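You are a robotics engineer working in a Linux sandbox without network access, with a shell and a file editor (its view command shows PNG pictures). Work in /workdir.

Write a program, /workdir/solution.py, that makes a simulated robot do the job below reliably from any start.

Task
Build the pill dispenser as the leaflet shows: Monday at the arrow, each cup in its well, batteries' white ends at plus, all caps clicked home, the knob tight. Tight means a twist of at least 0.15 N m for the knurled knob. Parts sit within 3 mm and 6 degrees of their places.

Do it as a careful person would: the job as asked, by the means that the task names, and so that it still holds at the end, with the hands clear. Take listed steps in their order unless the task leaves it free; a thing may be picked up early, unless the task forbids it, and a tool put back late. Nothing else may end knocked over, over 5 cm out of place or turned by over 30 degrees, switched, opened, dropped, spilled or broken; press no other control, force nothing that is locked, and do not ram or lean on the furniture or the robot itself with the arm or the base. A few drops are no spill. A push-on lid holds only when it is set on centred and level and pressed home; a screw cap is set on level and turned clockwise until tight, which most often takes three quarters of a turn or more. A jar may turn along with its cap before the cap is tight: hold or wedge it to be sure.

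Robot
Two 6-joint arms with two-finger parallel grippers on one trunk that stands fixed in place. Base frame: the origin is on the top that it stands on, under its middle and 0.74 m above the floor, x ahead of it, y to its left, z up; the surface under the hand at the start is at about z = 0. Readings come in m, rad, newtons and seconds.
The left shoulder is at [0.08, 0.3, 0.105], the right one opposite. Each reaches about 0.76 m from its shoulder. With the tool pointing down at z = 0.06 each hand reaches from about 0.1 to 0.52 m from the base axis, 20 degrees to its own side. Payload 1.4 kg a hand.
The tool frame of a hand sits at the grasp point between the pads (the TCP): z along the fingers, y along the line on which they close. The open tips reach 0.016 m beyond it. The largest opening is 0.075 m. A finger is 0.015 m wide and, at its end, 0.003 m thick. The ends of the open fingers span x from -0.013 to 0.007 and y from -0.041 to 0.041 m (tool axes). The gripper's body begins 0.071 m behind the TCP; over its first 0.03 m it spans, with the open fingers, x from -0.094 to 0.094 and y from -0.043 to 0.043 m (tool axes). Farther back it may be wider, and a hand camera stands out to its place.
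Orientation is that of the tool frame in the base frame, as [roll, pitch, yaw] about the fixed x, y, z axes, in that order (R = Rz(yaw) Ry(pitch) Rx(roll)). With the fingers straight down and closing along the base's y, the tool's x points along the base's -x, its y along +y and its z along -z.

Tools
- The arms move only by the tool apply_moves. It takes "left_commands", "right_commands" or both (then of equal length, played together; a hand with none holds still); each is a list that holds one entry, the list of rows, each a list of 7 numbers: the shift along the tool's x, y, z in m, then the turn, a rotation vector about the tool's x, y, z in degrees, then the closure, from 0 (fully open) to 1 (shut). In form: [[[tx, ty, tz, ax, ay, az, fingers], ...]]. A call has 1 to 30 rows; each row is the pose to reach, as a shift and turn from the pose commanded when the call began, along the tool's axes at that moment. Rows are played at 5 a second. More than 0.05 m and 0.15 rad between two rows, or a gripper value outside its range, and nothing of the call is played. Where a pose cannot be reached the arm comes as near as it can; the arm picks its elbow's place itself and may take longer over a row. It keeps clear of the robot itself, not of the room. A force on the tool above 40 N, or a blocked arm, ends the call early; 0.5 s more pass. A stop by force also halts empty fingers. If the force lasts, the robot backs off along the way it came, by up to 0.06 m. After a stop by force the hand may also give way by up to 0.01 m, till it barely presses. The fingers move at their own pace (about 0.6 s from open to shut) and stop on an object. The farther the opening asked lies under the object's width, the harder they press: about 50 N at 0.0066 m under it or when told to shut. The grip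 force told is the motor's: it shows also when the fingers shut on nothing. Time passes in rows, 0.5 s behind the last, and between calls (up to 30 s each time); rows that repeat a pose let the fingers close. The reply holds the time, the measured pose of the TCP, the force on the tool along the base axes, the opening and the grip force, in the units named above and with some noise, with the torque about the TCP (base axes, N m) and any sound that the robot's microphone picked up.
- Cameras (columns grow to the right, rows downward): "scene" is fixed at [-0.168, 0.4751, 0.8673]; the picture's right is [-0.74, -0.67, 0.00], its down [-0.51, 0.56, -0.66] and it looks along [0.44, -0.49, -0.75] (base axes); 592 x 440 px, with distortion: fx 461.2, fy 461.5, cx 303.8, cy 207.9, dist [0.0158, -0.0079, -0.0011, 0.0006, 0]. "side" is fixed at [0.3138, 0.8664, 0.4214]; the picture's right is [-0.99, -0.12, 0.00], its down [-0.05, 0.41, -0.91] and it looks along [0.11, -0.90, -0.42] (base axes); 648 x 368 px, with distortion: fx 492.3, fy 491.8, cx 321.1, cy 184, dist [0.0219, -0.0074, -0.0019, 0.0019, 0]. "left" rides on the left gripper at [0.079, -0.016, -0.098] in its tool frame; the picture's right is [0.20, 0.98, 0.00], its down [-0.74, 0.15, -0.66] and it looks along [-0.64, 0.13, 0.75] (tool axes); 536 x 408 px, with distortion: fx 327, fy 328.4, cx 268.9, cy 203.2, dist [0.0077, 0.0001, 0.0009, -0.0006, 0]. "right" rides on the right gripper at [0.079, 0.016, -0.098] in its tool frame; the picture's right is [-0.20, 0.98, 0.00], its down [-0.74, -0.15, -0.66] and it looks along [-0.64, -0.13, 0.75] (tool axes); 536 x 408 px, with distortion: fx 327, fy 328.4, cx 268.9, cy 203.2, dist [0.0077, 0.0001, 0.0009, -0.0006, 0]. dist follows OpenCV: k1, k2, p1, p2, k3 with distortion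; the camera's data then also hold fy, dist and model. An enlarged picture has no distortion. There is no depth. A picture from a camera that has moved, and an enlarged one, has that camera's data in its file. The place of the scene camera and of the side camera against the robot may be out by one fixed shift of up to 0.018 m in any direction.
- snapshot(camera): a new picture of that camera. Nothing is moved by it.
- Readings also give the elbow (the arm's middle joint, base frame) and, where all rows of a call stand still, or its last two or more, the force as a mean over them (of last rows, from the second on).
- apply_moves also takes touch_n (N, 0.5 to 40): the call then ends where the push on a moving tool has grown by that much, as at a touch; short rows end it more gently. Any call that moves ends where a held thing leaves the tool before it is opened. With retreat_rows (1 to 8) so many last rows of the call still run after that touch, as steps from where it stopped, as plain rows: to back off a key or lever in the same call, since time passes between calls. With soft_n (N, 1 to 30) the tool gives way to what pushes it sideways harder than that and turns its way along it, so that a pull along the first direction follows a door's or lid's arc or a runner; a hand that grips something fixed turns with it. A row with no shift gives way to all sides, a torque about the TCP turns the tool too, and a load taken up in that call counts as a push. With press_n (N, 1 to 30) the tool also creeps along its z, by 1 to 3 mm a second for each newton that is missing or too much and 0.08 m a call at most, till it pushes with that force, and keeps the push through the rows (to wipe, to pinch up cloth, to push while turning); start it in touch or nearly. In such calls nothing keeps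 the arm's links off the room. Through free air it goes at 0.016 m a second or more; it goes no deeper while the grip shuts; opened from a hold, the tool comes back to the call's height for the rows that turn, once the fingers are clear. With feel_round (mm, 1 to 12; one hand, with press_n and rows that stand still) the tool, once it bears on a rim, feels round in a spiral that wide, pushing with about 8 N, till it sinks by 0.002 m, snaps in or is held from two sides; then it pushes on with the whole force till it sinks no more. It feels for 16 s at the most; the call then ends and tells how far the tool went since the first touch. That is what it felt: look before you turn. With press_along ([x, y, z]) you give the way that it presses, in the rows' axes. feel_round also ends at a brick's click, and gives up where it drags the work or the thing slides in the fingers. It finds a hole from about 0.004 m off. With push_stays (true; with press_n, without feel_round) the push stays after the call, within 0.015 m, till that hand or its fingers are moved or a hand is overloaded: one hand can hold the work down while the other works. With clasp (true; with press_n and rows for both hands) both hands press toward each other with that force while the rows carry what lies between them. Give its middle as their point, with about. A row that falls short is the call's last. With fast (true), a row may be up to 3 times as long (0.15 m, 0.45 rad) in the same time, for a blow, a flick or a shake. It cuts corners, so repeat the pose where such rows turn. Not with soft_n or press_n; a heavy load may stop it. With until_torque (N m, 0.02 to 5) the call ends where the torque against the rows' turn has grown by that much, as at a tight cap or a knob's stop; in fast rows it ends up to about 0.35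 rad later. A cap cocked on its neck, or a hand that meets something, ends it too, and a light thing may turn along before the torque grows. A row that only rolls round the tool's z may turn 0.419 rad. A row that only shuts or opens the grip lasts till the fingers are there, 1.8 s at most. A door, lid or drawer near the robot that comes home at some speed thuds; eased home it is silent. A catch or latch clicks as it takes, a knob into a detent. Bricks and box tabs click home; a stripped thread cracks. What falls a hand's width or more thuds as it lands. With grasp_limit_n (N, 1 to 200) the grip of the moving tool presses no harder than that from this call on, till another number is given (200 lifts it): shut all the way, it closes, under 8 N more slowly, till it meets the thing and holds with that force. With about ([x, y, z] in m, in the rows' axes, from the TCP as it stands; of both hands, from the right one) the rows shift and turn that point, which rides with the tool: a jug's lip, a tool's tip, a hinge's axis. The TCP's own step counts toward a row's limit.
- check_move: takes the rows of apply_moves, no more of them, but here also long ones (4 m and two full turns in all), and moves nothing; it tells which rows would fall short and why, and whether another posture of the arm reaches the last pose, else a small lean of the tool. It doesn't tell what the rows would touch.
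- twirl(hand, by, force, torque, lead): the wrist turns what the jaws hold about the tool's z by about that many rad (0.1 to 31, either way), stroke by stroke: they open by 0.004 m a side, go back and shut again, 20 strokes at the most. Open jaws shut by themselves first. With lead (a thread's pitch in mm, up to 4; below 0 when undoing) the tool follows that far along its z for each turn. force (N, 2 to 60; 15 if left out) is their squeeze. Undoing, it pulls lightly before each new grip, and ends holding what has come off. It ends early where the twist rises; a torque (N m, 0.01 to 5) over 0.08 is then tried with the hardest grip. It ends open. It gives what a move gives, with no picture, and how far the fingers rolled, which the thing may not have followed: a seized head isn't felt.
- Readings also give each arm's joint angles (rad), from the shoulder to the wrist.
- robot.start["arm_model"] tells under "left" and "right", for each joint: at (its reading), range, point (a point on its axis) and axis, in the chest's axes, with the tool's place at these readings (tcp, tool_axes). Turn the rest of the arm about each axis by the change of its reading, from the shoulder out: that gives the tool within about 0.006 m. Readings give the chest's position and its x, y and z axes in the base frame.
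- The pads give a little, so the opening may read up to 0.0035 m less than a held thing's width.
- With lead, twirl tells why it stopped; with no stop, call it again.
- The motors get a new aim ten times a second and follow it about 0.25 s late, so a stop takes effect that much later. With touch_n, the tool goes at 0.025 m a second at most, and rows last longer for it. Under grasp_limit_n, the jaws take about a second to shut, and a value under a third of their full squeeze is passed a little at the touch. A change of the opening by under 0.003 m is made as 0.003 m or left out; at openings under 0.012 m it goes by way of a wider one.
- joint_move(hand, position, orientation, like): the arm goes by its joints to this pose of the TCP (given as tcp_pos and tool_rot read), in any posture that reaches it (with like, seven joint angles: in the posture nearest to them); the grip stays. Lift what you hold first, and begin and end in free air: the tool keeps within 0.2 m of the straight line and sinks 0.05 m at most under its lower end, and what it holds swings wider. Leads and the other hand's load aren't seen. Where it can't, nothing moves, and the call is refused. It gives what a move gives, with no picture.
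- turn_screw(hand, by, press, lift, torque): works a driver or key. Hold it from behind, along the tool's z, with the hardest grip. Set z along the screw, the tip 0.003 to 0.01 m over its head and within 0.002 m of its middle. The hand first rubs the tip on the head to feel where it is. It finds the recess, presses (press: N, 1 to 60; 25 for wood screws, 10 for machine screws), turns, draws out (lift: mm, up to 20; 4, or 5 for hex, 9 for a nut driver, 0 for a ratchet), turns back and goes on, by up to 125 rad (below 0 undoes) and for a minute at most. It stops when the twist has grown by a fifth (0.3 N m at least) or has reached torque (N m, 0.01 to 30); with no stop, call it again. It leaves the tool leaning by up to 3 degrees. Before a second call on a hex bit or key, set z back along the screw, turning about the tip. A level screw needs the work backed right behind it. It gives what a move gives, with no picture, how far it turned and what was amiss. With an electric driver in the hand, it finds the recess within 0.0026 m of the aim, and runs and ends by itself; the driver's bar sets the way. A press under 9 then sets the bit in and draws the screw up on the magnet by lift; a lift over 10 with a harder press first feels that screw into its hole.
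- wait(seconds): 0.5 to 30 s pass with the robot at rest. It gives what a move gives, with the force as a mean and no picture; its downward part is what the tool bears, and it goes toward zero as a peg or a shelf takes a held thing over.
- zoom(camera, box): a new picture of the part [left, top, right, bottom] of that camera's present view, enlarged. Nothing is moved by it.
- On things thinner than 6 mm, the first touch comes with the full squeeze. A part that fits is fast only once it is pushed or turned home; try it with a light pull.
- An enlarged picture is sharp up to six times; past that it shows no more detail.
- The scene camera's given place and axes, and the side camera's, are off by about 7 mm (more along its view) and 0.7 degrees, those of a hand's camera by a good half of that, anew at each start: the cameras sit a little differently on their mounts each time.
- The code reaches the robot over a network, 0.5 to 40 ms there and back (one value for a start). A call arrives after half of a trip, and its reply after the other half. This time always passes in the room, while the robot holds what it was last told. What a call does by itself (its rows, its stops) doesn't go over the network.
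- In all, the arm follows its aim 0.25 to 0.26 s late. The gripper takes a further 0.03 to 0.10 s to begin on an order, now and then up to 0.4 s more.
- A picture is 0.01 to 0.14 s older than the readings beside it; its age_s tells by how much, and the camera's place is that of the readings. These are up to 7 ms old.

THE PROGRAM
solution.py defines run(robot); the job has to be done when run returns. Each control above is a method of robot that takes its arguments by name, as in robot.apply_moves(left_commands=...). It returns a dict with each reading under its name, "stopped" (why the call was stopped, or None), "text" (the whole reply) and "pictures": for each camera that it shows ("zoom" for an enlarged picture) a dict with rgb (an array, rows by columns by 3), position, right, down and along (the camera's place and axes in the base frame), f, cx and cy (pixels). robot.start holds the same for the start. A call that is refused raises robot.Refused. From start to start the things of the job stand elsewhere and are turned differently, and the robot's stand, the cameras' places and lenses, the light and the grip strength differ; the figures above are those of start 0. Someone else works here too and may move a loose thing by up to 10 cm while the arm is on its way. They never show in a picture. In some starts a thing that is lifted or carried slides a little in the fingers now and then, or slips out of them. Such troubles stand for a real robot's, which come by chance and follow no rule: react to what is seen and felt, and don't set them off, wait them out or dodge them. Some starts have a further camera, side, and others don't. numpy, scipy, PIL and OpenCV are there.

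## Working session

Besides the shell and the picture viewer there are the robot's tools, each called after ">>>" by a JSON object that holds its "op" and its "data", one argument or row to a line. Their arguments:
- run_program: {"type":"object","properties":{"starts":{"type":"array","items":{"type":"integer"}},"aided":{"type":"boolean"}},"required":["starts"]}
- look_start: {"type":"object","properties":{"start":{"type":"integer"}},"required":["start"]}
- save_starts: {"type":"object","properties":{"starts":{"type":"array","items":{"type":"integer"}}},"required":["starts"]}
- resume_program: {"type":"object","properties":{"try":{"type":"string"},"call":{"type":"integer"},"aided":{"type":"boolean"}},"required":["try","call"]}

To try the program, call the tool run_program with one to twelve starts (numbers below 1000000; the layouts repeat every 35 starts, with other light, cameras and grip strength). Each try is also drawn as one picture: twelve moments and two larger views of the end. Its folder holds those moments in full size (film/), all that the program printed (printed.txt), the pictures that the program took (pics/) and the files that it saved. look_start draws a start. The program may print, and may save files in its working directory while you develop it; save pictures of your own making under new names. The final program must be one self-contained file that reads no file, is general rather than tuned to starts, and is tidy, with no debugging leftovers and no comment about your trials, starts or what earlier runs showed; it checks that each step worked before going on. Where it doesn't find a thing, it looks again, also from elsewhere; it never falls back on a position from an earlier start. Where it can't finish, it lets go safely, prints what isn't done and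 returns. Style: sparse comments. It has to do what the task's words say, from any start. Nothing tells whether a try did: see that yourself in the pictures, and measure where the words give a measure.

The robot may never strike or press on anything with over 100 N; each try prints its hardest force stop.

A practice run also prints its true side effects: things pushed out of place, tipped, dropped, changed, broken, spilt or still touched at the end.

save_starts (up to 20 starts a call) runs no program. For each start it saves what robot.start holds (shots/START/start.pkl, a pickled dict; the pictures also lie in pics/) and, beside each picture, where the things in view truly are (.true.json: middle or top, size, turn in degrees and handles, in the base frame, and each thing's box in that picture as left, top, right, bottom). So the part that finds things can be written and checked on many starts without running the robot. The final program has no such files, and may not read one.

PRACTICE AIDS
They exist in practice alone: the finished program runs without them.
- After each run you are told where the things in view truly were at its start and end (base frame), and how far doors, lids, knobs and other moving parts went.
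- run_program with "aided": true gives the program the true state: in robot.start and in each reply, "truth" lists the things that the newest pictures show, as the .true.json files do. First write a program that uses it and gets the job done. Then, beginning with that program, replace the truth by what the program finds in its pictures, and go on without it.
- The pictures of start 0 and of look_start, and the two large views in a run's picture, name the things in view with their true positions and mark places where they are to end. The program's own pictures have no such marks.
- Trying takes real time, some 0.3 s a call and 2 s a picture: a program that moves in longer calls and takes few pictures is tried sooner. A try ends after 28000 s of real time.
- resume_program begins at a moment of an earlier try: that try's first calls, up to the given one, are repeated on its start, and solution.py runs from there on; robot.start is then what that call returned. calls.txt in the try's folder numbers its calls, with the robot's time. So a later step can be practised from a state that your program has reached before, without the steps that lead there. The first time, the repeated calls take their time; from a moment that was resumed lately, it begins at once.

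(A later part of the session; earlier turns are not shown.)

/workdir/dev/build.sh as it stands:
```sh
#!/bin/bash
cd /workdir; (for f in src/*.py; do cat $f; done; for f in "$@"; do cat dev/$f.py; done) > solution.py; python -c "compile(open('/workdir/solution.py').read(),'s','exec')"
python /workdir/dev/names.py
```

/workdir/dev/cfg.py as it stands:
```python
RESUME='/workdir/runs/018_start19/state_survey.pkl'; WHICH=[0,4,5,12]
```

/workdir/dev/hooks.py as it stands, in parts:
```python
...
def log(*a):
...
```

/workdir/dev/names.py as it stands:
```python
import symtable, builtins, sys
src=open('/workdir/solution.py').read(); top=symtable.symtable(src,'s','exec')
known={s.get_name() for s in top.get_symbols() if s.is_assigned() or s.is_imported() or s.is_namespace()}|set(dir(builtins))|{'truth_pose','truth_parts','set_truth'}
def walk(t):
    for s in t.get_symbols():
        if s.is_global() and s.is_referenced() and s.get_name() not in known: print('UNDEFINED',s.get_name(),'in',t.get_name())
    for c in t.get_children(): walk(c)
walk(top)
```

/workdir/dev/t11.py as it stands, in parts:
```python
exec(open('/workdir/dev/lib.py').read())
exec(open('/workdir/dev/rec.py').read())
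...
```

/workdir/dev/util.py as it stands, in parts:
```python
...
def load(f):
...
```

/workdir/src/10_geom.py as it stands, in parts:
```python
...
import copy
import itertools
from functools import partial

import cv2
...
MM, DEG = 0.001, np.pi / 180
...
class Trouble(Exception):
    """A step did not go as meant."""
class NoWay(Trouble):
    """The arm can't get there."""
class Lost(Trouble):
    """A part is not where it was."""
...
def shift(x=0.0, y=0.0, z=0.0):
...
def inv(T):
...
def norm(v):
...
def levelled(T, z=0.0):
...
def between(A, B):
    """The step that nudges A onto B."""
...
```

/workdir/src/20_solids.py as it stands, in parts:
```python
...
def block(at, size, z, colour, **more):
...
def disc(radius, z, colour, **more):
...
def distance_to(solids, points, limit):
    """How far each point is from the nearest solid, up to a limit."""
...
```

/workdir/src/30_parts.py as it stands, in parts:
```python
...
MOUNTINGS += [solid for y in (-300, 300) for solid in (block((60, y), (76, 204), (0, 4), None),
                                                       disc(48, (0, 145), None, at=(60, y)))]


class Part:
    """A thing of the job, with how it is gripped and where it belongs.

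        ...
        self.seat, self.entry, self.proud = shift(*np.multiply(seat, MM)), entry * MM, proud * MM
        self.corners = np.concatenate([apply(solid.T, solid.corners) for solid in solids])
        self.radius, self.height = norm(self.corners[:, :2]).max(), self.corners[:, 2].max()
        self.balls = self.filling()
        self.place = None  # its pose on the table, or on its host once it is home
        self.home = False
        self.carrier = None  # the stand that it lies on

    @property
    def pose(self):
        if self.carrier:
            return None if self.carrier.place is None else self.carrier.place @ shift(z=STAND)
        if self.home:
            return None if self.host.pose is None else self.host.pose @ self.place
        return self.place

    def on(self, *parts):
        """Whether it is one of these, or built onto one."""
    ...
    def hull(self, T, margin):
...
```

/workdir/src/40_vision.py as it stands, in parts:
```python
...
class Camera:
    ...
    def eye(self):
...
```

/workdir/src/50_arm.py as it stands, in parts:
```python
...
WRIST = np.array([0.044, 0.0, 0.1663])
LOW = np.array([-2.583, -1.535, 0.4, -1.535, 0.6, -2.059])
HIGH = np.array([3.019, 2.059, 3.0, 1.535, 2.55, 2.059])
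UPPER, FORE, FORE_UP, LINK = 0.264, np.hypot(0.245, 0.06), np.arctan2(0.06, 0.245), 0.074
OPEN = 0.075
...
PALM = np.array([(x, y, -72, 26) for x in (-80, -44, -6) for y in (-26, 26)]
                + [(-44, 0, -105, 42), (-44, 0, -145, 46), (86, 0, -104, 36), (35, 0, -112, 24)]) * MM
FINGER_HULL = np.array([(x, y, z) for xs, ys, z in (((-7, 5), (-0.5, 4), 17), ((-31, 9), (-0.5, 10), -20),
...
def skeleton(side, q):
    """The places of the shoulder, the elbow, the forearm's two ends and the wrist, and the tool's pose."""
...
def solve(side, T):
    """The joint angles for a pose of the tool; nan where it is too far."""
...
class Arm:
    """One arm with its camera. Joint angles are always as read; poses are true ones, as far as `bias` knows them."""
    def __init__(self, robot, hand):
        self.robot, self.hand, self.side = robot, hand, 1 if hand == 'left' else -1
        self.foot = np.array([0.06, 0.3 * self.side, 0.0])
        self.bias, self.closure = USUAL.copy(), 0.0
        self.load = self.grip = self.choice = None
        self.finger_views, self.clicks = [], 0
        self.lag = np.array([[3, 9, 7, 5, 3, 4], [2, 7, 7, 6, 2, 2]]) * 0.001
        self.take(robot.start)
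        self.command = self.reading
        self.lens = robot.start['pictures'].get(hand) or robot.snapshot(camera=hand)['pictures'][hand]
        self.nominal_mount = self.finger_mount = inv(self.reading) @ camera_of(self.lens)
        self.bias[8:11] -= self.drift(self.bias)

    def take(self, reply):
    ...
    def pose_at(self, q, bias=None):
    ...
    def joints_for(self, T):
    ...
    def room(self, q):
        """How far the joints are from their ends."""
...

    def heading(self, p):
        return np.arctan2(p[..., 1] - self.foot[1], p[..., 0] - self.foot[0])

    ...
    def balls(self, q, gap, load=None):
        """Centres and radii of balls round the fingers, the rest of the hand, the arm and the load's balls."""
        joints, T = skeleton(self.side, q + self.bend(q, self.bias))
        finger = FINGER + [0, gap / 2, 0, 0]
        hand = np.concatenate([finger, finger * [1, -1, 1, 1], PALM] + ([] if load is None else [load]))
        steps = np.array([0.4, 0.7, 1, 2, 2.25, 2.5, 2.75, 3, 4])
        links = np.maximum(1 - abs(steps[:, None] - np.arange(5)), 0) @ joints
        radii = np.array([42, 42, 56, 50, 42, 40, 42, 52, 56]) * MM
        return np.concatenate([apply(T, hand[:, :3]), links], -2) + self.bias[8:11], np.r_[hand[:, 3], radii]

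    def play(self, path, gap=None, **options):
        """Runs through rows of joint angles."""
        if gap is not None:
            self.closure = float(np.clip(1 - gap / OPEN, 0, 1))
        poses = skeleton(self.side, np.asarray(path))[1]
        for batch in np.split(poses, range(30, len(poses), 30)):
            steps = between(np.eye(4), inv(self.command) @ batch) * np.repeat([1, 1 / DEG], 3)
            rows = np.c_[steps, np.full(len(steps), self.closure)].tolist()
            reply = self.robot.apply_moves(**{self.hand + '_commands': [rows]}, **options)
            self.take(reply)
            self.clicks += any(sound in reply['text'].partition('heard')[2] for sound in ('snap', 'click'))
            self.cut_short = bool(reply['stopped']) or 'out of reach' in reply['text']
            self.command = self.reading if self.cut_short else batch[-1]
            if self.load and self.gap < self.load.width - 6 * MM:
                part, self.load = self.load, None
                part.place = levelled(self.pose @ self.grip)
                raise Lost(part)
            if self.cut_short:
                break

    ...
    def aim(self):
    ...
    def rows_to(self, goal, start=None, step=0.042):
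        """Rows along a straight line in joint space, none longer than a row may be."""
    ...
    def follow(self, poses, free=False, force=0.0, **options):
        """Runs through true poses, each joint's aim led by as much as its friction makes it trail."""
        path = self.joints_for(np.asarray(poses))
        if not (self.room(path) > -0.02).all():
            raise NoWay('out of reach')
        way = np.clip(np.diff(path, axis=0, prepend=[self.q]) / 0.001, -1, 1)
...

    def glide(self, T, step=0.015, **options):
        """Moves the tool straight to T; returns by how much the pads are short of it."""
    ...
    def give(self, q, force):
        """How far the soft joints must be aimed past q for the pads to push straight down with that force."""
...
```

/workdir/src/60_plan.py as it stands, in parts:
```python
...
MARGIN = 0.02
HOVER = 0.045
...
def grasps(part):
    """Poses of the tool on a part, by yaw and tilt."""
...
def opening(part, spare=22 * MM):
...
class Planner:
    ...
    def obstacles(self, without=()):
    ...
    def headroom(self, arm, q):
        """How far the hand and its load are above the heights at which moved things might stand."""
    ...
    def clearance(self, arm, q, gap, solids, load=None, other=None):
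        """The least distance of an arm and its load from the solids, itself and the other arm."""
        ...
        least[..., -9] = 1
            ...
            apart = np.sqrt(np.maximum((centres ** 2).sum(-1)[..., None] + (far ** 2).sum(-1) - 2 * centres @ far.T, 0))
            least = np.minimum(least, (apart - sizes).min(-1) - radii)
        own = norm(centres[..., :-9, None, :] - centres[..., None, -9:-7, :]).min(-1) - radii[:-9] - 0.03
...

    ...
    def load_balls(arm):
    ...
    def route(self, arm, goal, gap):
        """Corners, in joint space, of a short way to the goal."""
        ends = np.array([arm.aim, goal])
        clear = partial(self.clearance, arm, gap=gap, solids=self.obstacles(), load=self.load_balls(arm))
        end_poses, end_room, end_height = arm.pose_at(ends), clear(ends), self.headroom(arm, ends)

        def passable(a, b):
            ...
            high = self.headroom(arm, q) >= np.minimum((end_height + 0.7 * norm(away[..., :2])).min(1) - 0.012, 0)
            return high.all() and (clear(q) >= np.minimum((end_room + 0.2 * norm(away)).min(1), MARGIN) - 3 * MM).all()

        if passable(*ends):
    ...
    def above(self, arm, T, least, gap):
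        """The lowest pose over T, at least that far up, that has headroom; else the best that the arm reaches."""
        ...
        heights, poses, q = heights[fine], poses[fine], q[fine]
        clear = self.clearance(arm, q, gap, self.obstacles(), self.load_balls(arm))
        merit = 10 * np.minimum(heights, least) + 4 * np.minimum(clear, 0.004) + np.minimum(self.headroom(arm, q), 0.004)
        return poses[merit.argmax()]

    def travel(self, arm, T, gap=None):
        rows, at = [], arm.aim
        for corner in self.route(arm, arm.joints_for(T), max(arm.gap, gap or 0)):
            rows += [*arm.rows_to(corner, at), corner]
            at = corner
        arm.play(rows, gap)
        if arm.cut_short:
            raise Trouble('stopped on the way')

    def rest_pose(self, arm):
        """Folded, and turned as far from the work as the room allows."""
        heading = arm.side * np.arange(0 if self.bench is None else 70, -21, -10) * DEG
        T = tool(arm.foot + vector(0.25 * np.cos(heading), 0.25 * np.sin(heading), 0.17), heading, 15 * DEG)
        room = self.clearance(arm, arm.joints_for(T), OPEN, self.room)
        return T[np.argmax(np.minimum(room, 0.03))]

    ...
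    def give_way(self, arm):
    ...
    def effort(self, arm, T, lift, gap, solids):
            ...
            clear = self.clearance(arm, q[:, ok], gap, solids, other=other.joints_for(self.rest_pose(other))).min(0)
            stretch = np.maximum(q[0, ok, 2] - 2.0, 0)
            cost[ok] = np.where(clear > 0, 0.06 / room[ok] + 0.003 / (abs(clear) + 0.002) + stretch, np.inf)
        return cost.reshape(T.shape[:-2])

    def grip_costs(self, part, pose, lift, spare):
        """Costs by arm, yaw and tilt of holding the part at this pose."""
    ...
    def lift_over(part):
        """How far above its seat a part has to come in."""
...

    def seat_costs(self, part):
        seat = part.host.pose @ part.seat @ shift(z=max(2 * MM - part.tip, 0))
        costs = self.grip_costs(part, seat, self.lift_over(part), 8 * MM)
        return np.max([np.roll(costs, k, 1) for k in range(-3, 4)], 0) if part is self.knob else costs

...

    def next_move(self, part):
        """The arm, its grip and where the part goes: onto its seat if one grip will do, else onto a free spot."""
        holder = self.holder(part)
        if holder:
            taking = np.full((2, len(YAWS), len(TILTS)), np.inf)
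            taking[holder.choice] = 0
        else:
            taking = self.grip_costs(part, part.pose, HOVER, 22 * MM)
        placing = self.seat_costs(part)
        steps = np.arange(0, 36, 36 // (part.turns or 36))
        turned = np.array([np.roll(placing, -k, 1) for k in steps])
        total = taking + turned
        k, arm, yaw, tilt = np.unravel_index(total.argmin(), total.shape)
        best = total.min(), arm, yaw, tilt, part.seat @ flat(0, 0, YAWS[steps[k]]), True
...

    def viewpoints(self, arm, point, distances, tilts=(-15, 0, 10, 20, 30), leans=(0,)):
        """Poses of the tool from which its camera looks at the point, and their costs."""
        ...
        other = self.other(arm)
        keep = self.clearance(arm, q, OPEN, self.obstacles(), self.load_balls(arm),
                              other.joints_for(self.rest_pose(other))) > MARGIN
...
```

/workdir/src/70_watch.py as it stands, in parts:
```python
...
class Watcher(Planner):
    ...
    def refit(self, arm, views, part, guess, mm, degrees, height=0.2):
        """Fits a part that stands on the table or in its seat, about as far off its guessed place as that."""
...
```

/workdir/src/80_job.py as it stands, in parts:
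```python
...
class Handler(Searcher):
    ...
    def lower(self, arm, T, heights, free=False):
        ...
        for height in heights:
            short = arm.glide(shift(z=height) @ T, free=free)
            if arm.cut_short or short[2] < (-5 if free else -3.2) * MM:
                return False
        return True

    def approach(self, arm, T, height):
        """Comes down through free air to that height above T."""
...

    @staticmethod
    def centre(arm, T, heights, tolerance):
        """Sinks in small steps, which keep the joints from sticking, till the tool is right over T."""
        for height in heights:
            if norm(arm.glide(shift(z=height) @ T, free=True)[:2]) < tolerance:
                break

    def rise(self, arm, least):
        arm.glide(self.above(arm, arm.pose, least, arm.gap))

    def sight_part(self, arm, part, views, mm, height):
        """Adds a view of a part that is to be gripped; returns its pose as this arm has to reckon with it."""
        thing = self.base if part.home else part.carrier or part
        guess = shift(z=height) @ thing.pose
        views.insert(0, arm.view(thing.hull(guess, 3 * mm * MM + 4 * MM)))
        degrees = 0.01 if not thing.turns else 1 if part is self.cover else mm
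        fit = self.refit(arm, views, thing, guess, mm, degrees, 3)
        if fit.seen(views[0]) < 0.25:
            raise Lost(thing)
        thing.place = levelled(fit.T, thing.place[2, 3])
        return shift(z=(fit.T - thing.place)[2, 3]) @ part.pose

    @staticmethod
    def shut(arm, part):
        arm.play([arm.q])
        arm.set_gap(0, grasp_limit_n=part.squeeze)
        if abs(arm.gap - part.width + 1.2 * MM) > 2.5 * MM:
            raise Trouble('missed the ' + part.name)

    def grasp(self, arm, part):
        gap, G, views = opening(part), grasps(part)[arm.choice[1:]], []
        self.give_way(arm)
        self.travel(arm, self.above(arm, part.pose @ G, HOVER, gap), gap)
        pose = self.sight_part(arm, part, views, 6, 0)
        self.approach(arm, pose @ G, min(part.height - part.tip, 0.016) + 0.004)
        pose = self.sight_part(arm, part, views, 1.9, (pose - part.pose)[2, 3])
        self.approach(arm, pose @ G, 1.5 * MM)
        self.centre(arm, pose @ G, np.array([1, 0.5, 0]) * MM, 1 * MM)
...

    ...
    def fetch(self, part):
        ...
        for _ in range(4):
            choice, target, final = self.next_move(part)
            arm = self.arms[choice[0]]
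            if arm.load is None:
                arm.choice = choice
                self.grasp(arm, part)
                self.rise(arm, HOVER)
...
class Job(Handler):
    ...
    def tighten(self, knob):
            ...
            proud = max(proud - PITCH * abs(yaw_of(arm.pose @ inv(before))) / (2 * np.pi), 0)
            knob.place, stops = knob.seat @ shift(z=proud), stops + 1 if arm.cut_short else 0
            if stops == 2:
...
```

View /workdir/v/a.jpg

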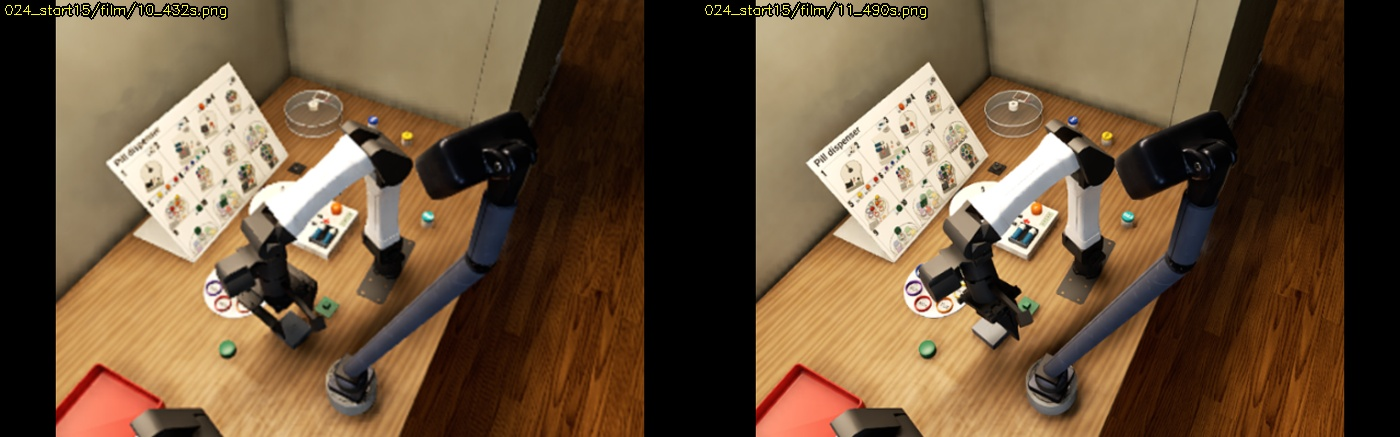

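```bash
cd /workdir; cat > dev/x13.py <<'EOF'

_play = Arm.play
def play(arm, path, gap=None, **k):
    _play(arm, path, gap, **k)
    r = arm.robot.last
    log('play', arm.robot.n, len(path), 'aim', np.array(path[-1]).round(3).tolist(), 'q', arm.q.round(3).tolist(), 'read', r[arm.hand + '_joint angles'] if arm.hand + '_joint angles' in r else '', r[arm.hand + '_torque'])
    if len(path) > 8: log(np.array2string(np.array(path), precision=3)); log(r['text'])
    if arm.robot.n > 236: raise SystemExit
Arm.play = play
EOF
echo "RESUME='/workdir/runs/024_start15/state_2.pkl'; WHICH=[3]" > dev/cfg.py; dev/build.sh hooks trace x9 x13 cfg
```

```text
(no output)
```

>>> {"op": "resume_program", "data": {
  "try": "024_start15",
  "call": 228,
  "aided": true
}}

```text
start 15: the program ran to its end; ended at 398 s after 11 calls; force stops 0; side effects: none; picture: runs/027_start15/film.png
truly, at the start (base frame, m): dispenser base middle [0.322, -0.332, 0.05], turned -92.0 degrees; monday dose cup middle [0.25, -0.63, 0.016], turned 125.0 degrees; tuesday dose cup middle [0.202, -0.517, 0.016], turned 114.0 degrees; wednesday dose cup middle [0.194, -0.728, 0.016], turned 85.0 degrees; thursday dose cup middle [0.333, -0.539, 0.016], turned -131.0 degrees; friday dose cup middle [0.025, -0.467, 0.016], turned -5.0 degrees; saturday dose cup middle [0.313, -0.747, 0.016], turned 78.0 degrees; sunday dose cup middle [0.282, -0.461, 0.016], turned -7.0 degrees; cup wheel middle [0.339, -0.095, 0.015], turned 177.0 degrees; dispenser cover middle [0.493, -0.709, 0.029], turned 4.0 degrees; cover washer middle [0.424, -0.488, 0.013], turned -92.0 degrees; dispenser battery middle [0.138, -0.411, 0.007], turned 26.0 degrees; dispenser battery middle [0.142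, 0.041, 0.007], turned -124.0 degrees; battery hatch middle [0.172, -0.055, 0.011], turned 170.0 degrees; alarm lens middle [0.324, 0.076, 0.012], turned 101.0 degrees; window lid middle [0.132, -0.137, 0.012], turned -6.0 degrees
truly, at the end (base frame, m): dispenser base middle [0.322, -0.332, 0.05], turned -92.0 degrees; wednesday dose cup middle [0.194, -0.728, 0.016], turned 85.0 degrees; thursday dose cup middle [0.333, -0.539, 0.016], turned -131.0 degrees; friday dose cup middle [0.025, -0.467, 0.016], turned -5.0 degrees; saturday dose cup middle [0.313, -0.747, 0.016], turned 78.0 degrees; sunday dose cup middle [0.282, -0.461, 0.016], turned -7.0 degrees; cup wheel middle [0.339, -0.095, 0.015], turned 177.0 degrees; dispenser cover middle [0.493, -0.709, 0.029], turned 4.0 degrees; cover washer middle [0.424, -0.488, 0.013], turned -92.0 degrees; dispenser battery middle [0.241, -0.293, 0.038], turned -91.0 degrees; dispenser battery middle [0.212, -0.292, 0.037], turned -92.0 degrees; battery hatch middle [0.172, -0.055, 0.011], turned 170.0 degrees; alarm lens middle [0.238, -0.379, 0.04], turned 19.0 degrees; window lid middle [0.132, -0.137, 0.012], turned -6.0 degrees; knurled knob middle [0.267, 0.045, 0.01], turned 57.0 degrees; worn walker wheel middle [0.197, 0.427, 0.017], turned -70.0 degrees
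```

```bash
cd /workdir; cut -c1-260 runs/027_start15/log.txt | head -70
```

```text
## battery hatch right tilt 6 final True call 228 t 388 real 456 cpu 1
play 229 13 aim [1.08, -0.005, 1.974, 1.079, 1.606, 1.278] q [1.089, -0.012, 1.971, 1.096, 1.485, 1.291] read [1.089, -0.01, 0.0, 1.97, 1.096, 1.485, 1.292] [0.01, 0.01, 0.06]
[[-0.346 -0.33   2.048  1.184  1.535  0.178]
 [-0.189 -0.31   2.037  1.172  1.543  0.29 ]
 [-0.033 -0.291  2.025  1.159  1.551  0.402]
 [ 0.124 -0.271  2.013  1.147  1.559  0.514]
 [ 0.124 -0.271  2.013  1.147  1.559  0.514]
 [ 0.26  -0.233  2.008  1.137  1.565  0.623]
 [ 0.397 -0.195  2.002  1.128  1.572  0.732]
 [ 0.533 -0.157  1.996  1.118  1.579  0.841]
 [ 0.67  -0.119  1.991  1.108  1.586  0.95 ]
 [ 0.806 -0.081  1.985  1.098  1.592  1.06 ]
 [ 0.943 -0.043  1.979  1.089  1.599  1.169]
 [ 1.08  -0.005  1.974  1.079  1.606  1.278]
 [ 1.08  -0.005  1.974  1.079  1.606  1.278]]
t: 391.9
left_tcp_pos: [0.1496, 0.5181, 0.1701]
left_tool_rot: [3.117, 0.225, -1.925]
left_force: [0.7, -0.2, -0.5]
left_torque: [-0.02, 0.01, -0.01]
left_finger_gap: 0.0044
left_gripper_force: 0.1
left_joint angles: [-1.164, -0.161, 0.0, 1.778, 1.3, 1.607, 0.051]
left_elbow: [0.051, 0.2789, 0.3661]
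right_tcp_pos: [0.1373, -0.0306, 0.0955]
right_tool_rot: [3.035, -0.058, 2.946]
right_force: [0.1, -0.9, -1.7]
right_torque: [0.01, 0.01, 0.06]
right_finger_gap: 0.075
right_gripper_force: 0.1
right_joint angles: [1.089, -0.01, 0.0, 1.97, 1.096, 1.485, 1.292]
right_elbow: [0.0679, -0.285, 0.3691]
right joints allow a turn about the tool's z of: [0.698, -3.665]
chest position: [-0.0001, -0.0, 0.1049]
chest axes: [[1.0, 0.0, 0.0], [0.0, 1.0, 0.0], [0.0, 0.0, 1.0]]
  230 refit battery hatch 0.71 n 199 [ -1.2   0.9   3.6 |  0.1  0.2  -0.1]
play 231 2 aim [1.085, 0.001, 1.937, 1.112, 1.607, 1.284] q [1.092, -0.002, 1.933, 1.127, 1.484, 1.299] read [1.091, -0.002, 0.0, 1.932, 1.127, 1.484, 1.299] [0.0, 0.03, -0.01]
  231 lower False to 18.5 [-19.9  10.2  71.3 |  2.8  6.4  -0.2] [-1.6 -0.6 -0.5]
!! Trouble('something is in the way') persist>fit_in>fetch>g>grasp>approach call 231
## battery hatch right tilt 6 final True call 231 t 393 real 462 cpu 1
play 232 2 aim [1.085, -0.004, 1.973, 1.08, 1.606, 1.285] q [1.092, -0.002, 1.956, 1.102, 1.483, 1.3] read [1.093, -0.003, 0.0, 1.957, 1.101, 1.484, 1.3] [-0.03, -0.02, 0.0]
  233 refit battery hatch 0.70 n 197 [ -0.0  -0.1   3.6 |  0.1  0.3   0.0]
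play 234 2 aim [1.082, -0.008, 1.94, 1.11, 1.624, 1.277] q [1.089, -0.001, 1.94, 1.123, 1.502, 1.297] read [1.089, -0.003, 0.0, 1.941, 1.122, 1.503, 1.297] [0.01, 0.07, 0.0]
play 235 3 aim [1.08, 0.014, 2.033, 1.007, 1.624, 1.271] q [1.096, 0.008, 2.02, 1.029, 1.503, 1.297] read [1.096, 0.007, 0.0, 2.021, 1.028, 1.503, 1.297] [-0.02, 0.06, -0.01]
  235 lower False to 18.5 [-18.8   7.8  46.2 |  2.2  5.4   0.1] [0.9 0.  1.5]
!! Trouble('something is in the way') persist>fit_in>fetch>g>grasp>approach call 235
play 236 1 aim [1.096, 0.008, 2.02, 1.029, 1.503, 1.297] q [1.109, 0.006, 2.02, 1.038, 1.395, 1.317] read [1.108, 0.007, 0.0, 2.019, 1.038, 1.395, 1.318] [0.03, -0.06, 0.04]
play 237 4 aim [1.109, -0.019, 1.859, 1.216, 1.395, 1.317] q [1.108, -0.008, 1.853, 1.231, 1.286, 1.322] read [1.108, -0.009, 0.0, 1.854, 1.23, 1.286, 1.323] [0.02, -0.08, 0.0]
```

```bash
cd /workdir; python - <<'EOF'
exec(open('/workdir/dev/lib.py').read())
for k in ('survey','0','1','2'):
    st=pickle.load(open(f'/workdir/runs/024_start15/state_{k}.pkl','rb'))
    for a in st['arms']: print(k,a['hand'],between(a['command'],a['reading'])*np.repeat([1000,57.3],3),solve(a['side'],a['command'])-a['q'])
print()
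for run in sorted(glob.glob('/workdir/runs/024_*')):
    worst=[]
    for f in glob.glob(run+'/state_*.pkl'):
        st=pickle.load(open(f,'rb'))
        for a in st['arms']:
            d=solve(a['side'],a['command'])-a['q']; worst.append((round(abs(d).max(),3),abs(d).argmax(),a['hand'],f[-10:]))
    print(run,sorted(worst)[-2:])
EOF
sed -n 92,109p runs/024_start15/log.txt | cut -c1-200
```

```text
survey left [ 0.5148 -0.017   0.8961 -0.0942  0.0155 -0.5289] [-0.0019 -0.0026  0.0059 -0.0046  0.002   0.0071]
survey right [ 2.8733 -1.1284  0.0868 -0.0772 -0.5671  0.1103] [-0.0025 -0.0037  0.0034  0.0072  0.0073 -0.0011]
0 left [ 0.5148 -0.017   0.8961 -0.0942  0.0155 -0.5289] [-0.0019 -0.0026  0.0059 -0.0046  0.002   0.0071]
0 right [-1.3541 -0.4523 -2.6993 -0.0614  0.0464 -0.0167] [ 0.0004  0.0057 -0.0142  0.0075 -0.001   0.0002]
1 left [ 0.5148 -0.017   0.8961 -0.0942  0.0155 -0.5289] [-0.0019 -0.0026  0.0059 -0.0046  0.002   0.0071]
1 right [-0.8702 -0.5149 -1.7747 -0.0624  0.2396  0.073 ] [ 0.002   0.0006 -0.0072  0.0018  0.0001  0.0034]
2 left [ 0.5148 -0.017   0.8961 -0.0942  0.0155 -0.5289] [-0.0019 -0.0026  0.0059 -0.0046  0.002   0.0071]
2 right [-16.1827   8.9841 -18.5613   3.1903   6.317   -0.1084] [-0.0039 -0.0412 -0.0472 -0.0348 -0.0049 -0.0051]

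/workdir/runs/024_start0 [(np.float64(0.022), np.int64(2), 'right', 'tate_8.pkl'), (np.float64(0.027), np.int64(2), 'left', 'tate_2.pkl')]
/workdir/runs/024_start1 [(np.float64(0.017), np.int64(2), 'right', 'survey.pkl'), (np.float64(0.017), np.int64(2), 'right', 'tate_0.pkl')]
/workdir/runs/024_start13 [(np.float64(0.021), np.int64(2), 'left', 'tate_0.pkl'), (np.float64(0.021), np.int64(2), 'left', 'tate_3.pkl')]
/workdir/runs/024_start15 [(np.float64(0.014), np.int64(2), 'right', 'tate_0.pkl'), (np.float64(0.047), np.int64(2), 'right', 'tate_2.pkl')]
/workdir/runs/024_start16 [(np.float64(0.032), np.int64(2), 'right', 'tate_7.pkl'), (np.float64(0.044), np.int64(2), 'right', 'tate_5.pkl')]
/workdir/runs/024_start2 [(np.float64(0.032), np.int64(2), 'right', 'tate_3.pkl'), (np.float64(0.035), np.int64(2), 'right', 'tate_1.pkl')]
/workdir/runs/024_start20 [(np.float64(0.026), np.int64(2), 'right', 'tate_5.pkl'), (np.float64(0.028), np.int64(2), 'left', 'ate_14.pkl')]
/workdir/runs/024_start5 [(np.float64(0.012), np.int64(2), 'right', 'tate_4.pkl'), (np.float64(0.015), np.int64(2), 'left', 'survey.pkl')]
/workdir/runs/024_start6 [(np.float64(0.012), np.int64(2), 'right', 'tate_0.pkl'), (np.float64(0.012), np.int64(2), 'right', 'tate_1.pkl')]
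/workdir/runs/024_start8 [(np.float64(0.026), np.int64(2), 'left', 'tate_8.pkl'), (np.float64(0.036), np.int64(2), 'left', 'ate_10.pkl')]
  204 grip loose 0.76 n 49 [ -0.1  -0.1  -0.4 | -0.0 -2.4  -0.0] gap 28.0
  204 refit base 0.89 n 477 [  1.0  -0.4   0.2 |  0.1 -0.0   0.1]
    seen rel [ -1.5  -2.1  77.7 | -0.2  0.1   0.5] TRUE [ -3.4   2.0  77.0 |  0.0  0.0 111.0]
  209 lower True to 11.0 [  0.1  -0.0  11.4 | -0.2 -0.1  -0.0] [0.2 0.2 2.3]
  211 grip 0.60 n 72 [  0.1   0.0  -0.0 | -0.0 -0.1   0.0] gap 28.0
  211 grip loose 0.68 n 70 [ -0.0   0.1  -0.6 | -0.0 -3.1   0.0] gap 28.0
  211 refit base 0.84 n 538 [ -0.8   1.1  -0.1 |  0.4  0.2   0.2]
    seen rel [  0.5   0.4  11.4 |  0.4 -0.5  -0.3] TRUE [ -0.3   0.1  11.0 |  0.0  0.0 110.0]
  218 lower False to -4.0 [  0.3  -0.4   0.9 |  0.1 -0.1   0.0] [-0.5  0.2  6.7]
  220 grip 0.60 n 67 [ -0.1   0.0  -0.0 | -0.0 -0.0   0.0] gap 28.0
  220 grip loose 0.62 n 66 [ -0.0   0.0  -0.3 | -0.0 -0.5   0.0] gap 28.0
  220 refit base 0.83 n 545 [ -0.1   0.6  -0.4 |  0.5  0.2   0.0]
    seen rel [  0.8   0.4   1.2 |  0.1 -0.0  -0.1] TRUE [ -0.3   0.1   1.0 |  0.0  0.0 111.0]
  push 12 [ -0.5  -0.5   0.5 | -0.3  0.1   0.2]
   [223 apply_moves] right hand out of reach, approached as far as the arm can: row 5 (row 5: the arm would meet the robot's body; short by 0.006 m and 0.017 rad) | heard: snap
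  push 18 [ -2.0  -0.6  -2.5 | -0.1  0.7  -0.0]
  228 refit alarm lens 0.63 n 84 [  0.7  -1.3  -0.8 | -0.1  0.0  -0.0]
  done TRUE [ -0.3   0.1   0.0 |  0.0  0.0 111.0]
```

```bash
cd /workdir; cp -r src /tmp/src_024; python - <<'EOF'
import re
def sub(f,a,b,n=1):
    s=open(f).read(); assert s.count(a)>=1,(f,a); open(f,'w').write(s.replace(a,b) if n==0 else s.replace(a,b,n))
f='src/10_geom.py'
sub(f,"import itertools\n","import itertools\nimport re\n")
f='src/30_parts.py'
sub(f,"""                                                       disc(48, (0, 145), None, at=(60, y)))]
""","""                                                       disc(48, (0, 145), None, at=(60, y)))]
# Where the robot's own guard against touching itself may begin to hold the arms back
BERTH = [solid for y in (-300, 300) for solid in (block((60, y), (116, 244), (0, 34), None),
                                                  disc(70, (0, 168), None, at=(60, y)))]
""")
f='src/50_arm.py'
sub(f,"LOW = np.array([-2.583, -1.535, 0.4, -1.535, 0.6, -2.059])","LOW = np.array([-2.583, -1.535, 0.58, -1.535, 0.6, -2.059])")
sub(f,"(86, 0, -104, 36), (35, 0, -112, 24)]) * MM","(84, -14, -108, 31), (35, -7, -112, 24)]) * MM")
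sub(f,"finger * [1, -1, 1, 1], PALM]","finger * [1, -1, 1, 1], PALM * [1, self.side, 1, 1]]")
sub(f,"        self.finger_views, self.clicks = [], 0\n","        self.finger_views, self.clicks, self.cut_short = [], 0, False\n        self.shunned = []  # (pose of the tool, cost) where it was refused or had no luck\n")
s=open(f).read()
a=s.index("    def play(self"); b=s.index("    @property\n    def aim")
s=s[:a]+'''    def commands(self, path):
        steps = between(np.eye(4), inv(self.command) @ skeleton(self.side, path)[1]) * np.repeat([1, 1 / DEG], 3)
        return {self.hand + '_commands': [np.c_[steps, np.full(len(steps), self.closure)].tolist()]}

    def refusals(self, path):
        """The numbers of the rows, of 30 at most, that the robot would not reach."""
        listed = re.search(r'fall short: row ([\\d, ]+)', self.robot.check_move(**self.commands(path))['text'])
        return [int(row) - 1 for row in re.findall(r'\\d+', listed[1])] if listed else []

    def play(self, path, gap=None, **options):
        """Runs through rows of joint angles, up to the first that is out of reach."""
        if gap is not None:
            self.closure = float(np.clip(1 - gap / OPEN, 0, 1))
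        for batch in np.split(np.asarray(path), range(30, len(path), 30)):
            refused = self.refusals(batch) if abs(batch - self.aim).max() > 1e-6 else []
            if refused:
                batch = np.r_[[self.aim], batch][min(refused[0], 1):refused[0] + 1]
            reply = self.robot.apply_moves(**self.commands(batch), **options)
            self.take(reply)
            self.clicks += any(sound in reply['text'].partition('heard')[2] for sound in ('snap', 'click'))
            self.cut_short = bool(reply['stopped'] or refused)
            self.command = self.reading if reply['stopped'] else skeleton(self.side, batch[-1])[1]
            if self.load and self.gap < self.load.width - 6 * MM:
                part, self.load = self.load, None
                part.place = levelled(self.pose @ self.grip)
                raise Lost(part)
            if self.cut_short:
                break

'''+s[b:]
open(f,'w').write(s)
sub(f,"        if not (self.room(path) > -0.02).all():","        if not (path[:, 2] > FORE_UP + 0.1).all():")
EOF
grep -n "room(" src/*.py
```

```text
src/50_arm.py:101:    def room(self, q):
src/60_plan.py:55:    def headroom(self, arm, q):
src/60_plan.py:82:        end_poses, end_room, end_height = arm.pose_at(ends), clear(ends), self.headroom(arm, ends)
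src/60_plan.py:87:            high = self.headroom(arm, q) >= np.minimum((end_height + 0.7 * norm(away[..., :2])).min(1) - 0.012, 0)
src/60_plan.py:100:            q = q[(arm.room(q) > 0.04) & (skeleton(arm.side, q)[1][:, 2, 2] < -0.5)]
src/60_plan.py:101:            nodes = np.r_[ends, q[(clear(q) > 0.75 * MARGIN) & (self.headroom(arm, q) > 0)][:70]]
src/60_plan.py:126:        fine = arm.room(q) > 0.03
src/60_plan.py:131:        merit = 10 * np.minimum(heights, least) + 4 * np.minimum(clear, 0.004) + np.minimum(self.headroom(arm, q), 0.004)
src/60_plan.py:161:        room, cost = arm.room(q).min(0), np.full(q.shape[1], np.inf)
src/60_plan.py:238:        keep = (arm.room(q) > 0.06) & (abs(q[:, 0]) < 1.9) & (T[:, 0, 3] > 0.06)
src/60_plan.py:245:        keep &= self.headroom(arm, q) > 0
src/60_plan.py:247:        return T[keep], (5 * distance + 2 * slant + 0.05 / arm.room(q))[keep]
src/80_job.py:106:            if self.headroom(arm, arm.q) < 0:
```

```bash
cd /workdir; cat > /tmp/sub.py <<'EOF'
def sub(f,a,b,n=1):
    f='/workdir/'+f; s=open(f).read(); assert s.count(a)>=1,(f,a); assert n==0 or s.count(a)==1,('many',f,a); open(f,'w').write(s.replace(a,b))
def span(f,a,b,new):
    f='/workdir/'+f; s=open(f).read(); i=s.index(a); j=s.index(b,i) if b else len(s); open(f,'w').write(s[:i]+new+s[j:])
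EOF
cp /tmp/sub.py dev/sub.py; python - <<'EOF'
exec(open('/workdir/dev/sub.py').read())
f='src/50_arm.py'
sub(f,"self.finger_views, self.clicks, self.cut_short = [], 0, False","self.finger_views, self.clicks, self.stopped, self.cut_short = [], 0, False, False")
sub(f,"""            self.cut_short = bool(reply['stopped'] or refused)
            self.command = self.reading if reply['stopped'] else""","""            self.stopped, self.cut_short = bool(reply['stopped']), bool(reply['stopped'] or refused)
            self.command = self.reading if self.stopped else""")
sub(f,"""    def heading(self, p):""","""    def reluctance(self, T):
        \"\"\"The cost of coming back to about where it went wrong before.\"\"\"
        return sum(np.where((norm((T - bad)[..., :3, 3]) < 0.015) & (norm(norm((T - bad)[..., :3, :3])) < 0.3), cost, 0)
                   for bad, cost in self.shunned)

    def heading(self, p):""")
f='src/60_plan.py'
sub(f,"least = np.minimum(least, (apart - sizes).min(-1) - radii)","least = np.minimum(least, (apart - sizes).min(-1) - radii - 0.022)")
sub(f,"clear = partial(self.clearance, arm, gap=gap, solids=self.obstacles(), load","clear = partial(self.clearance, arm, gap=gap, solids=self.obstacles() + BERTH, load")
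span(f,"    def travel(self","    def rest_pose",'''    def travel(self, arm, T, gap=None):
        for _ in range(5):
            corners = [arm.aim, *self.route(arm, arm.joints_for(T), max(arm.gap, gap or 0))]
            rows = np.concatenate([[*arm.rows_to(b, a), b] for a, b in zip(corners, corners[1:])])
            checked = rows[np.unique(np.linspace(0, len(rows) - 1, 30).round().astype(int))]
            refused = arm.refusals(checked)
            if not refused:
                arm.play(rows, gap)
                if arm.cut_short:
                    raise Trouble('stopped on the way')
                return
            arm.shunned.append((arm.pose_at(checked[refused[0]]), np.inf))
        raise NoWay('no way past the robot itself')

''')
sub(f,"""            return high.all() and (clear(q) >= np.minimum((end_room + 0.2 * norm(away)).min(1), MARGIN) - 3 * MM).all()
""","""            return (high.all() and np.isfinite(arm.reluctance(arm.pose_at(q))).all()
                    and (clear(q) >= np.minimum((end_room + 0.2 * norm(away)).min(1), MARGIN) - 3 * MM).all())
""")
sub(f,"""        fine = arm.room(q) > 0.03
        if not""","""        fine = (arm.room(q) > 0.03) & np.isfinite(arm.reluctance(poses))
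        if not""")
sub(f,"clear = self.clearance(arm, q, gap, self.obstacles(), self.load_balls(arm))\n        merit","clear = self.clearance(arm, q, gap, self.obstacles() + BERTH, self.load_balls(arm))\n        merit")
sub(f,"""            stretch = np.maximum(q[0, ok, 2] - 2.0, 0)
            cost[ok] = np.where(clear > 0, 0.06 / room[ok] + 0.003 / (abs(clear) + 0.002) + stretch, np.inf)
        return cost.reshape(T.shape[:-2])
""","""            centres, radii = arm.balls(q[:, ok], gap)
            cramp = np.maximum(q[0, ok, 2] - 2.0, 0) + 25 * (0.015 - (distance_to(BERTH, centres[..., :-9, :], 0.07) - radii[:-9]).min((0, 2)).clip(max=0.015))
            cost[ok] = np.where(clear > 0, 0.06 / room[ok] + 0.003 / (abs(clear) + 0.002) + cramp, np.inf)
        return cost.reshape(T.shape[:-2]) + arm.reluctance(T)

    def permits(self, arm, T, lift):
        \"\"\"Asks the robot whether it would come down to T and push there; a pose that it refuses is shunned.\"\"\"
        q = arm.joints_for(shift(z=np.array([1, 0.66, 0.33, 0])[:, None] * lift) @ T)
        rows = np.r_[np.linspace(arm.aim, q[0], 12), q[1:], q[-1:] + arm.give(q[-1], 5)]
        if max(arm.refusals(rows), default=0) < 11:
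            return True
        arm.shunned.append((T, np.inf))
        return False
""")
sub(f,"keep = self.clearance(arm, q, OPEN, self.obstacles(), self.load_balls(arm),","keep = self.clearance(arm, q, OPEN, self.obstacles() + BERTH, self.load_balls(arm),")
sub(f,"keep &= self.headroom(arm, q) > 0\n","keep &= (self.headroom(arm, q) > 0) & np.isfinite(arm.reluctance(T))\n")
EOF
grep -n "shift(z=np.array(\[0, 0.4" src/60_plan.py; python - <<'EOF'
exec(open('/workdir/dev/lib.py').read())
print(shift(z=np.array([0, 0.4, 1])[:, None] * 0.1).shape)
EOF
```

```text
166:        q = arm.joints_for(shift(z=np.array([0, 0.4, 1])[:, None] * lift) @ T.reshape(-1, 4, 4))
(3, 1, 4, 4)
```

```bash
cd /workdir; python - <<'EOF'
exec(open('/workdir/dev/sub.py').read())
f='src/50_arm.py'
sub(f,"""            if refused:
                batch = np.r_[[self.aim], batch][min(refused[0], 1):refused[0] + 1]
            reply = self.robot.apply_moves(**self.commands(batch), **options)
""","""            count = max(set(range(-1, len(batch))) - set(refused)) + 1
            whole, batch = count == len(batch), batch[:count] if count else self.aim[None]
            reply = self.robot.apply_moves(**self.commands(batch), **options)
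""")
sub(f,"bool(reply['stopped']), bool(reply['stopped'] or refused)","bool(reply['stopped']), bool(reply['stopped']) or not whole")
sub(f,"up to the first that is out of reach","up to the last that is in reach")
f='src/60_plan.py'
sub(f,"np.array([1, 0.66, 0.33, 0])[:, None] * lift","np.array([1, 0.66, 0.33, 0]) * lift")
sub(f,"            refused = arm.refusals(checked)\n","            refused = [row for row in arm.refusals(checked) if row >= min(2, len(checked) - 1)]\n")
sub(f,"""            return (high.all() and np.isfinite(arm.reluctance(arm.pose_at(q))).all()
                    and""","""            return (high.all() and np.isfinite(arm.reluctance(arm.pose_at(q[norm(away[:, 0]) > 0.02]))).all()
                    and""")
sub(f,"""            centres, radii = arm.balls(q[:, ok], gap)
            cramp = np.maximum(q[0, ok, 2] - 2.0, 0) + 25 * (0.015 - (distance_to(BERTH, centres[..., :-9, :], 0.07) - radii[:-9]).min((0, 2)).clip(max=0.015))
""","""            centres, radii = arm.balls(q[:, ok], gap)
            berth = (distance_to(BERTH, centres, 0.08) - radii)[..., :-9].min((0, 2))
            cramp = np.maximum(q[0, ok, 2] - 2.0, 0) + 25 * np.maximum(0.015 - berth, 0)
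""")
sub(f,"    def next_move(self, part):","    def cheapest_move(self, part):")
sub(f,"    def viewpoints(self",'''    def next_move(self, part):
        """The cheapest move that the robot permits: the arm, its grip, where the part goes and whether that is its seat."""
        for _ in range(60):
            choice, target, final = self.cheapest_move(part)
            arm, G = self.arms[choice[0]], grasps(part)[choice[1:]]
            self.give_way(arm)
            end = (self.seat_grip(part, part.host.pose @ target), self.lift_over(part)) if final else (target, HOVER)
            if (arm.load or self.permits(arm, part.pose @ G, HOVER)) and self.permits(arm, end[0] @ G, end[1]):
                arm.choice = choice
                return arm, target, final
        raise NoWay('no grip reaches the ' + part.name)

    def viewpoints(self''')
sub(f,"""    def seat_costs(self, part):
        seat = part.host.pose @ part.seat @ shift(z=max(2 * MM - part.tip, 0))
        costs = self.grip_costs(part, seat, self.lift_over(part), 8 * MM)
""","""    @staticmethod
    def seat_grip(part, seat):
        \"\"\"Where the part is let go: fingers that reach below it can't bring it all the way down.\"\"\"
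        return seat @ shift(z=max(2 * MM - part.tip, 0))

    def seat_costs(self, part):
        costs = self.grip_costs(part, self.seat_grip(part, part.host.pose @ part.seat), self.lift_over(part), 8 * MM)
""")
f='src/80_job.py'
sub(f,"""            short = arm.glide(shift(z=height) @ T, free=free)
""","""            short = arm.glide(shift(z=height) @ T, free=free)
            if free and short[2] < -5 * MM and not arm.cut_short:
                short = arm.glide(shift(z=height - 2 * MM) @ T, free=True) + 2 * MM
""")
span(f,"    def rise(self","    def shut",'''    def rise(self, arm, least):
        """Goes straight up or, where the arm can't, lifts its shoulder."""
        try:
            arm.glide(self.above(arm, arm.pose, least, arm.gap))
        except NoWay:
            arm.play(arm.rows_to(arm.q - [0, least / norm((arm.pose[:3, 3] - arm.foot)[:2]), 0, 0, 0, 0]))

    def sight_part(self, arm, part, mm, height):
        """Looks at a part that is to be gripped; returns its pose as this arm has to reckon with it."""
        thing = self.base if part.home else part.carrier or part
        guess = shift(z=height) @ thing.pose
        view = arm.view(thing.hull(guess, 3 * mm * MM + 4 * MM))
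        degrees = 0.01 if not thing.turns else 1 if part is self.cover else mm
        fit = self.refit(arm, view, thing, guess, mm, degrees, min(mm, 3))
        if fit.score < 0.28:
            raise Lost(thing)
        thing.place = levelled(fit.T, thing.place[2, 3])
        return shift(z=(fit.T - thing.place)[2, 3]) @ part.pose

    @staticmethod
''')
span(f,"    def grasp(self","        self.approach(arm, pose @ G, 1.5","""    def grasp(self, arm, part):
        gap, G = opening(part), grasps(part)[arm.choice[1:]]
        self.aimed = arm, part.pose @ G
        self.travel(arm, self.above(arm, part.pose @ G, HOVER, gap), gap)
        pose = self.sight_part(arm, part, 6, 0)
        self.approach(arm, pose @ G, min(part.height - part.tip, 0.016) + 0.004)
        pose = self.sight_part(arm, part, 2.1, (pose - part.pose)[2, 3])
""")
sub(f,"""            choice, target, final = self.next_move(part)
            arm = self.arms[choice[0]]
            if arm.load is None:
                arm.choice = choice
""","""            arm, target, final = self.next_move(part)
            if arm.load is None:
""")
sub(f,"stops + 1 if arm.cut_short else 0","stops + 1 if arm.stopped else 0")
EOF
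grep -n "refit(" src/*.py dev/x9.py
```

```text
src/70_watch.py:93:    def refit(self, arm, views, part, guess, mm, degrees, height=0.2):
src/70_watch.py:143:                fit = self.refit(arm, [view], part, frame(T[:3, :3], fit.T[:3, 3]), 1.5, 3)
src/80_job.py:48:        fit = self.refit(arm, view, thing, guess, mm, degrees, min(mm, 3))
src/80_job.py:74:        fit = self.refit(arm, [view], part, pose, 0.3, 0.01 if not part.turns else 0.7 if part is self.cover else 2, 0.3)
src/80_job.py:120:        fit = self.refit(arm, views, host, guess, mm, 1.5 if host is self.base else 3, 3 if mm > 2 else 1)
dev/x9.py:20:            fit = job.refit(arm, views, part, seat, 1.5, 2 if part.turns else 0.01, 1.5)
```

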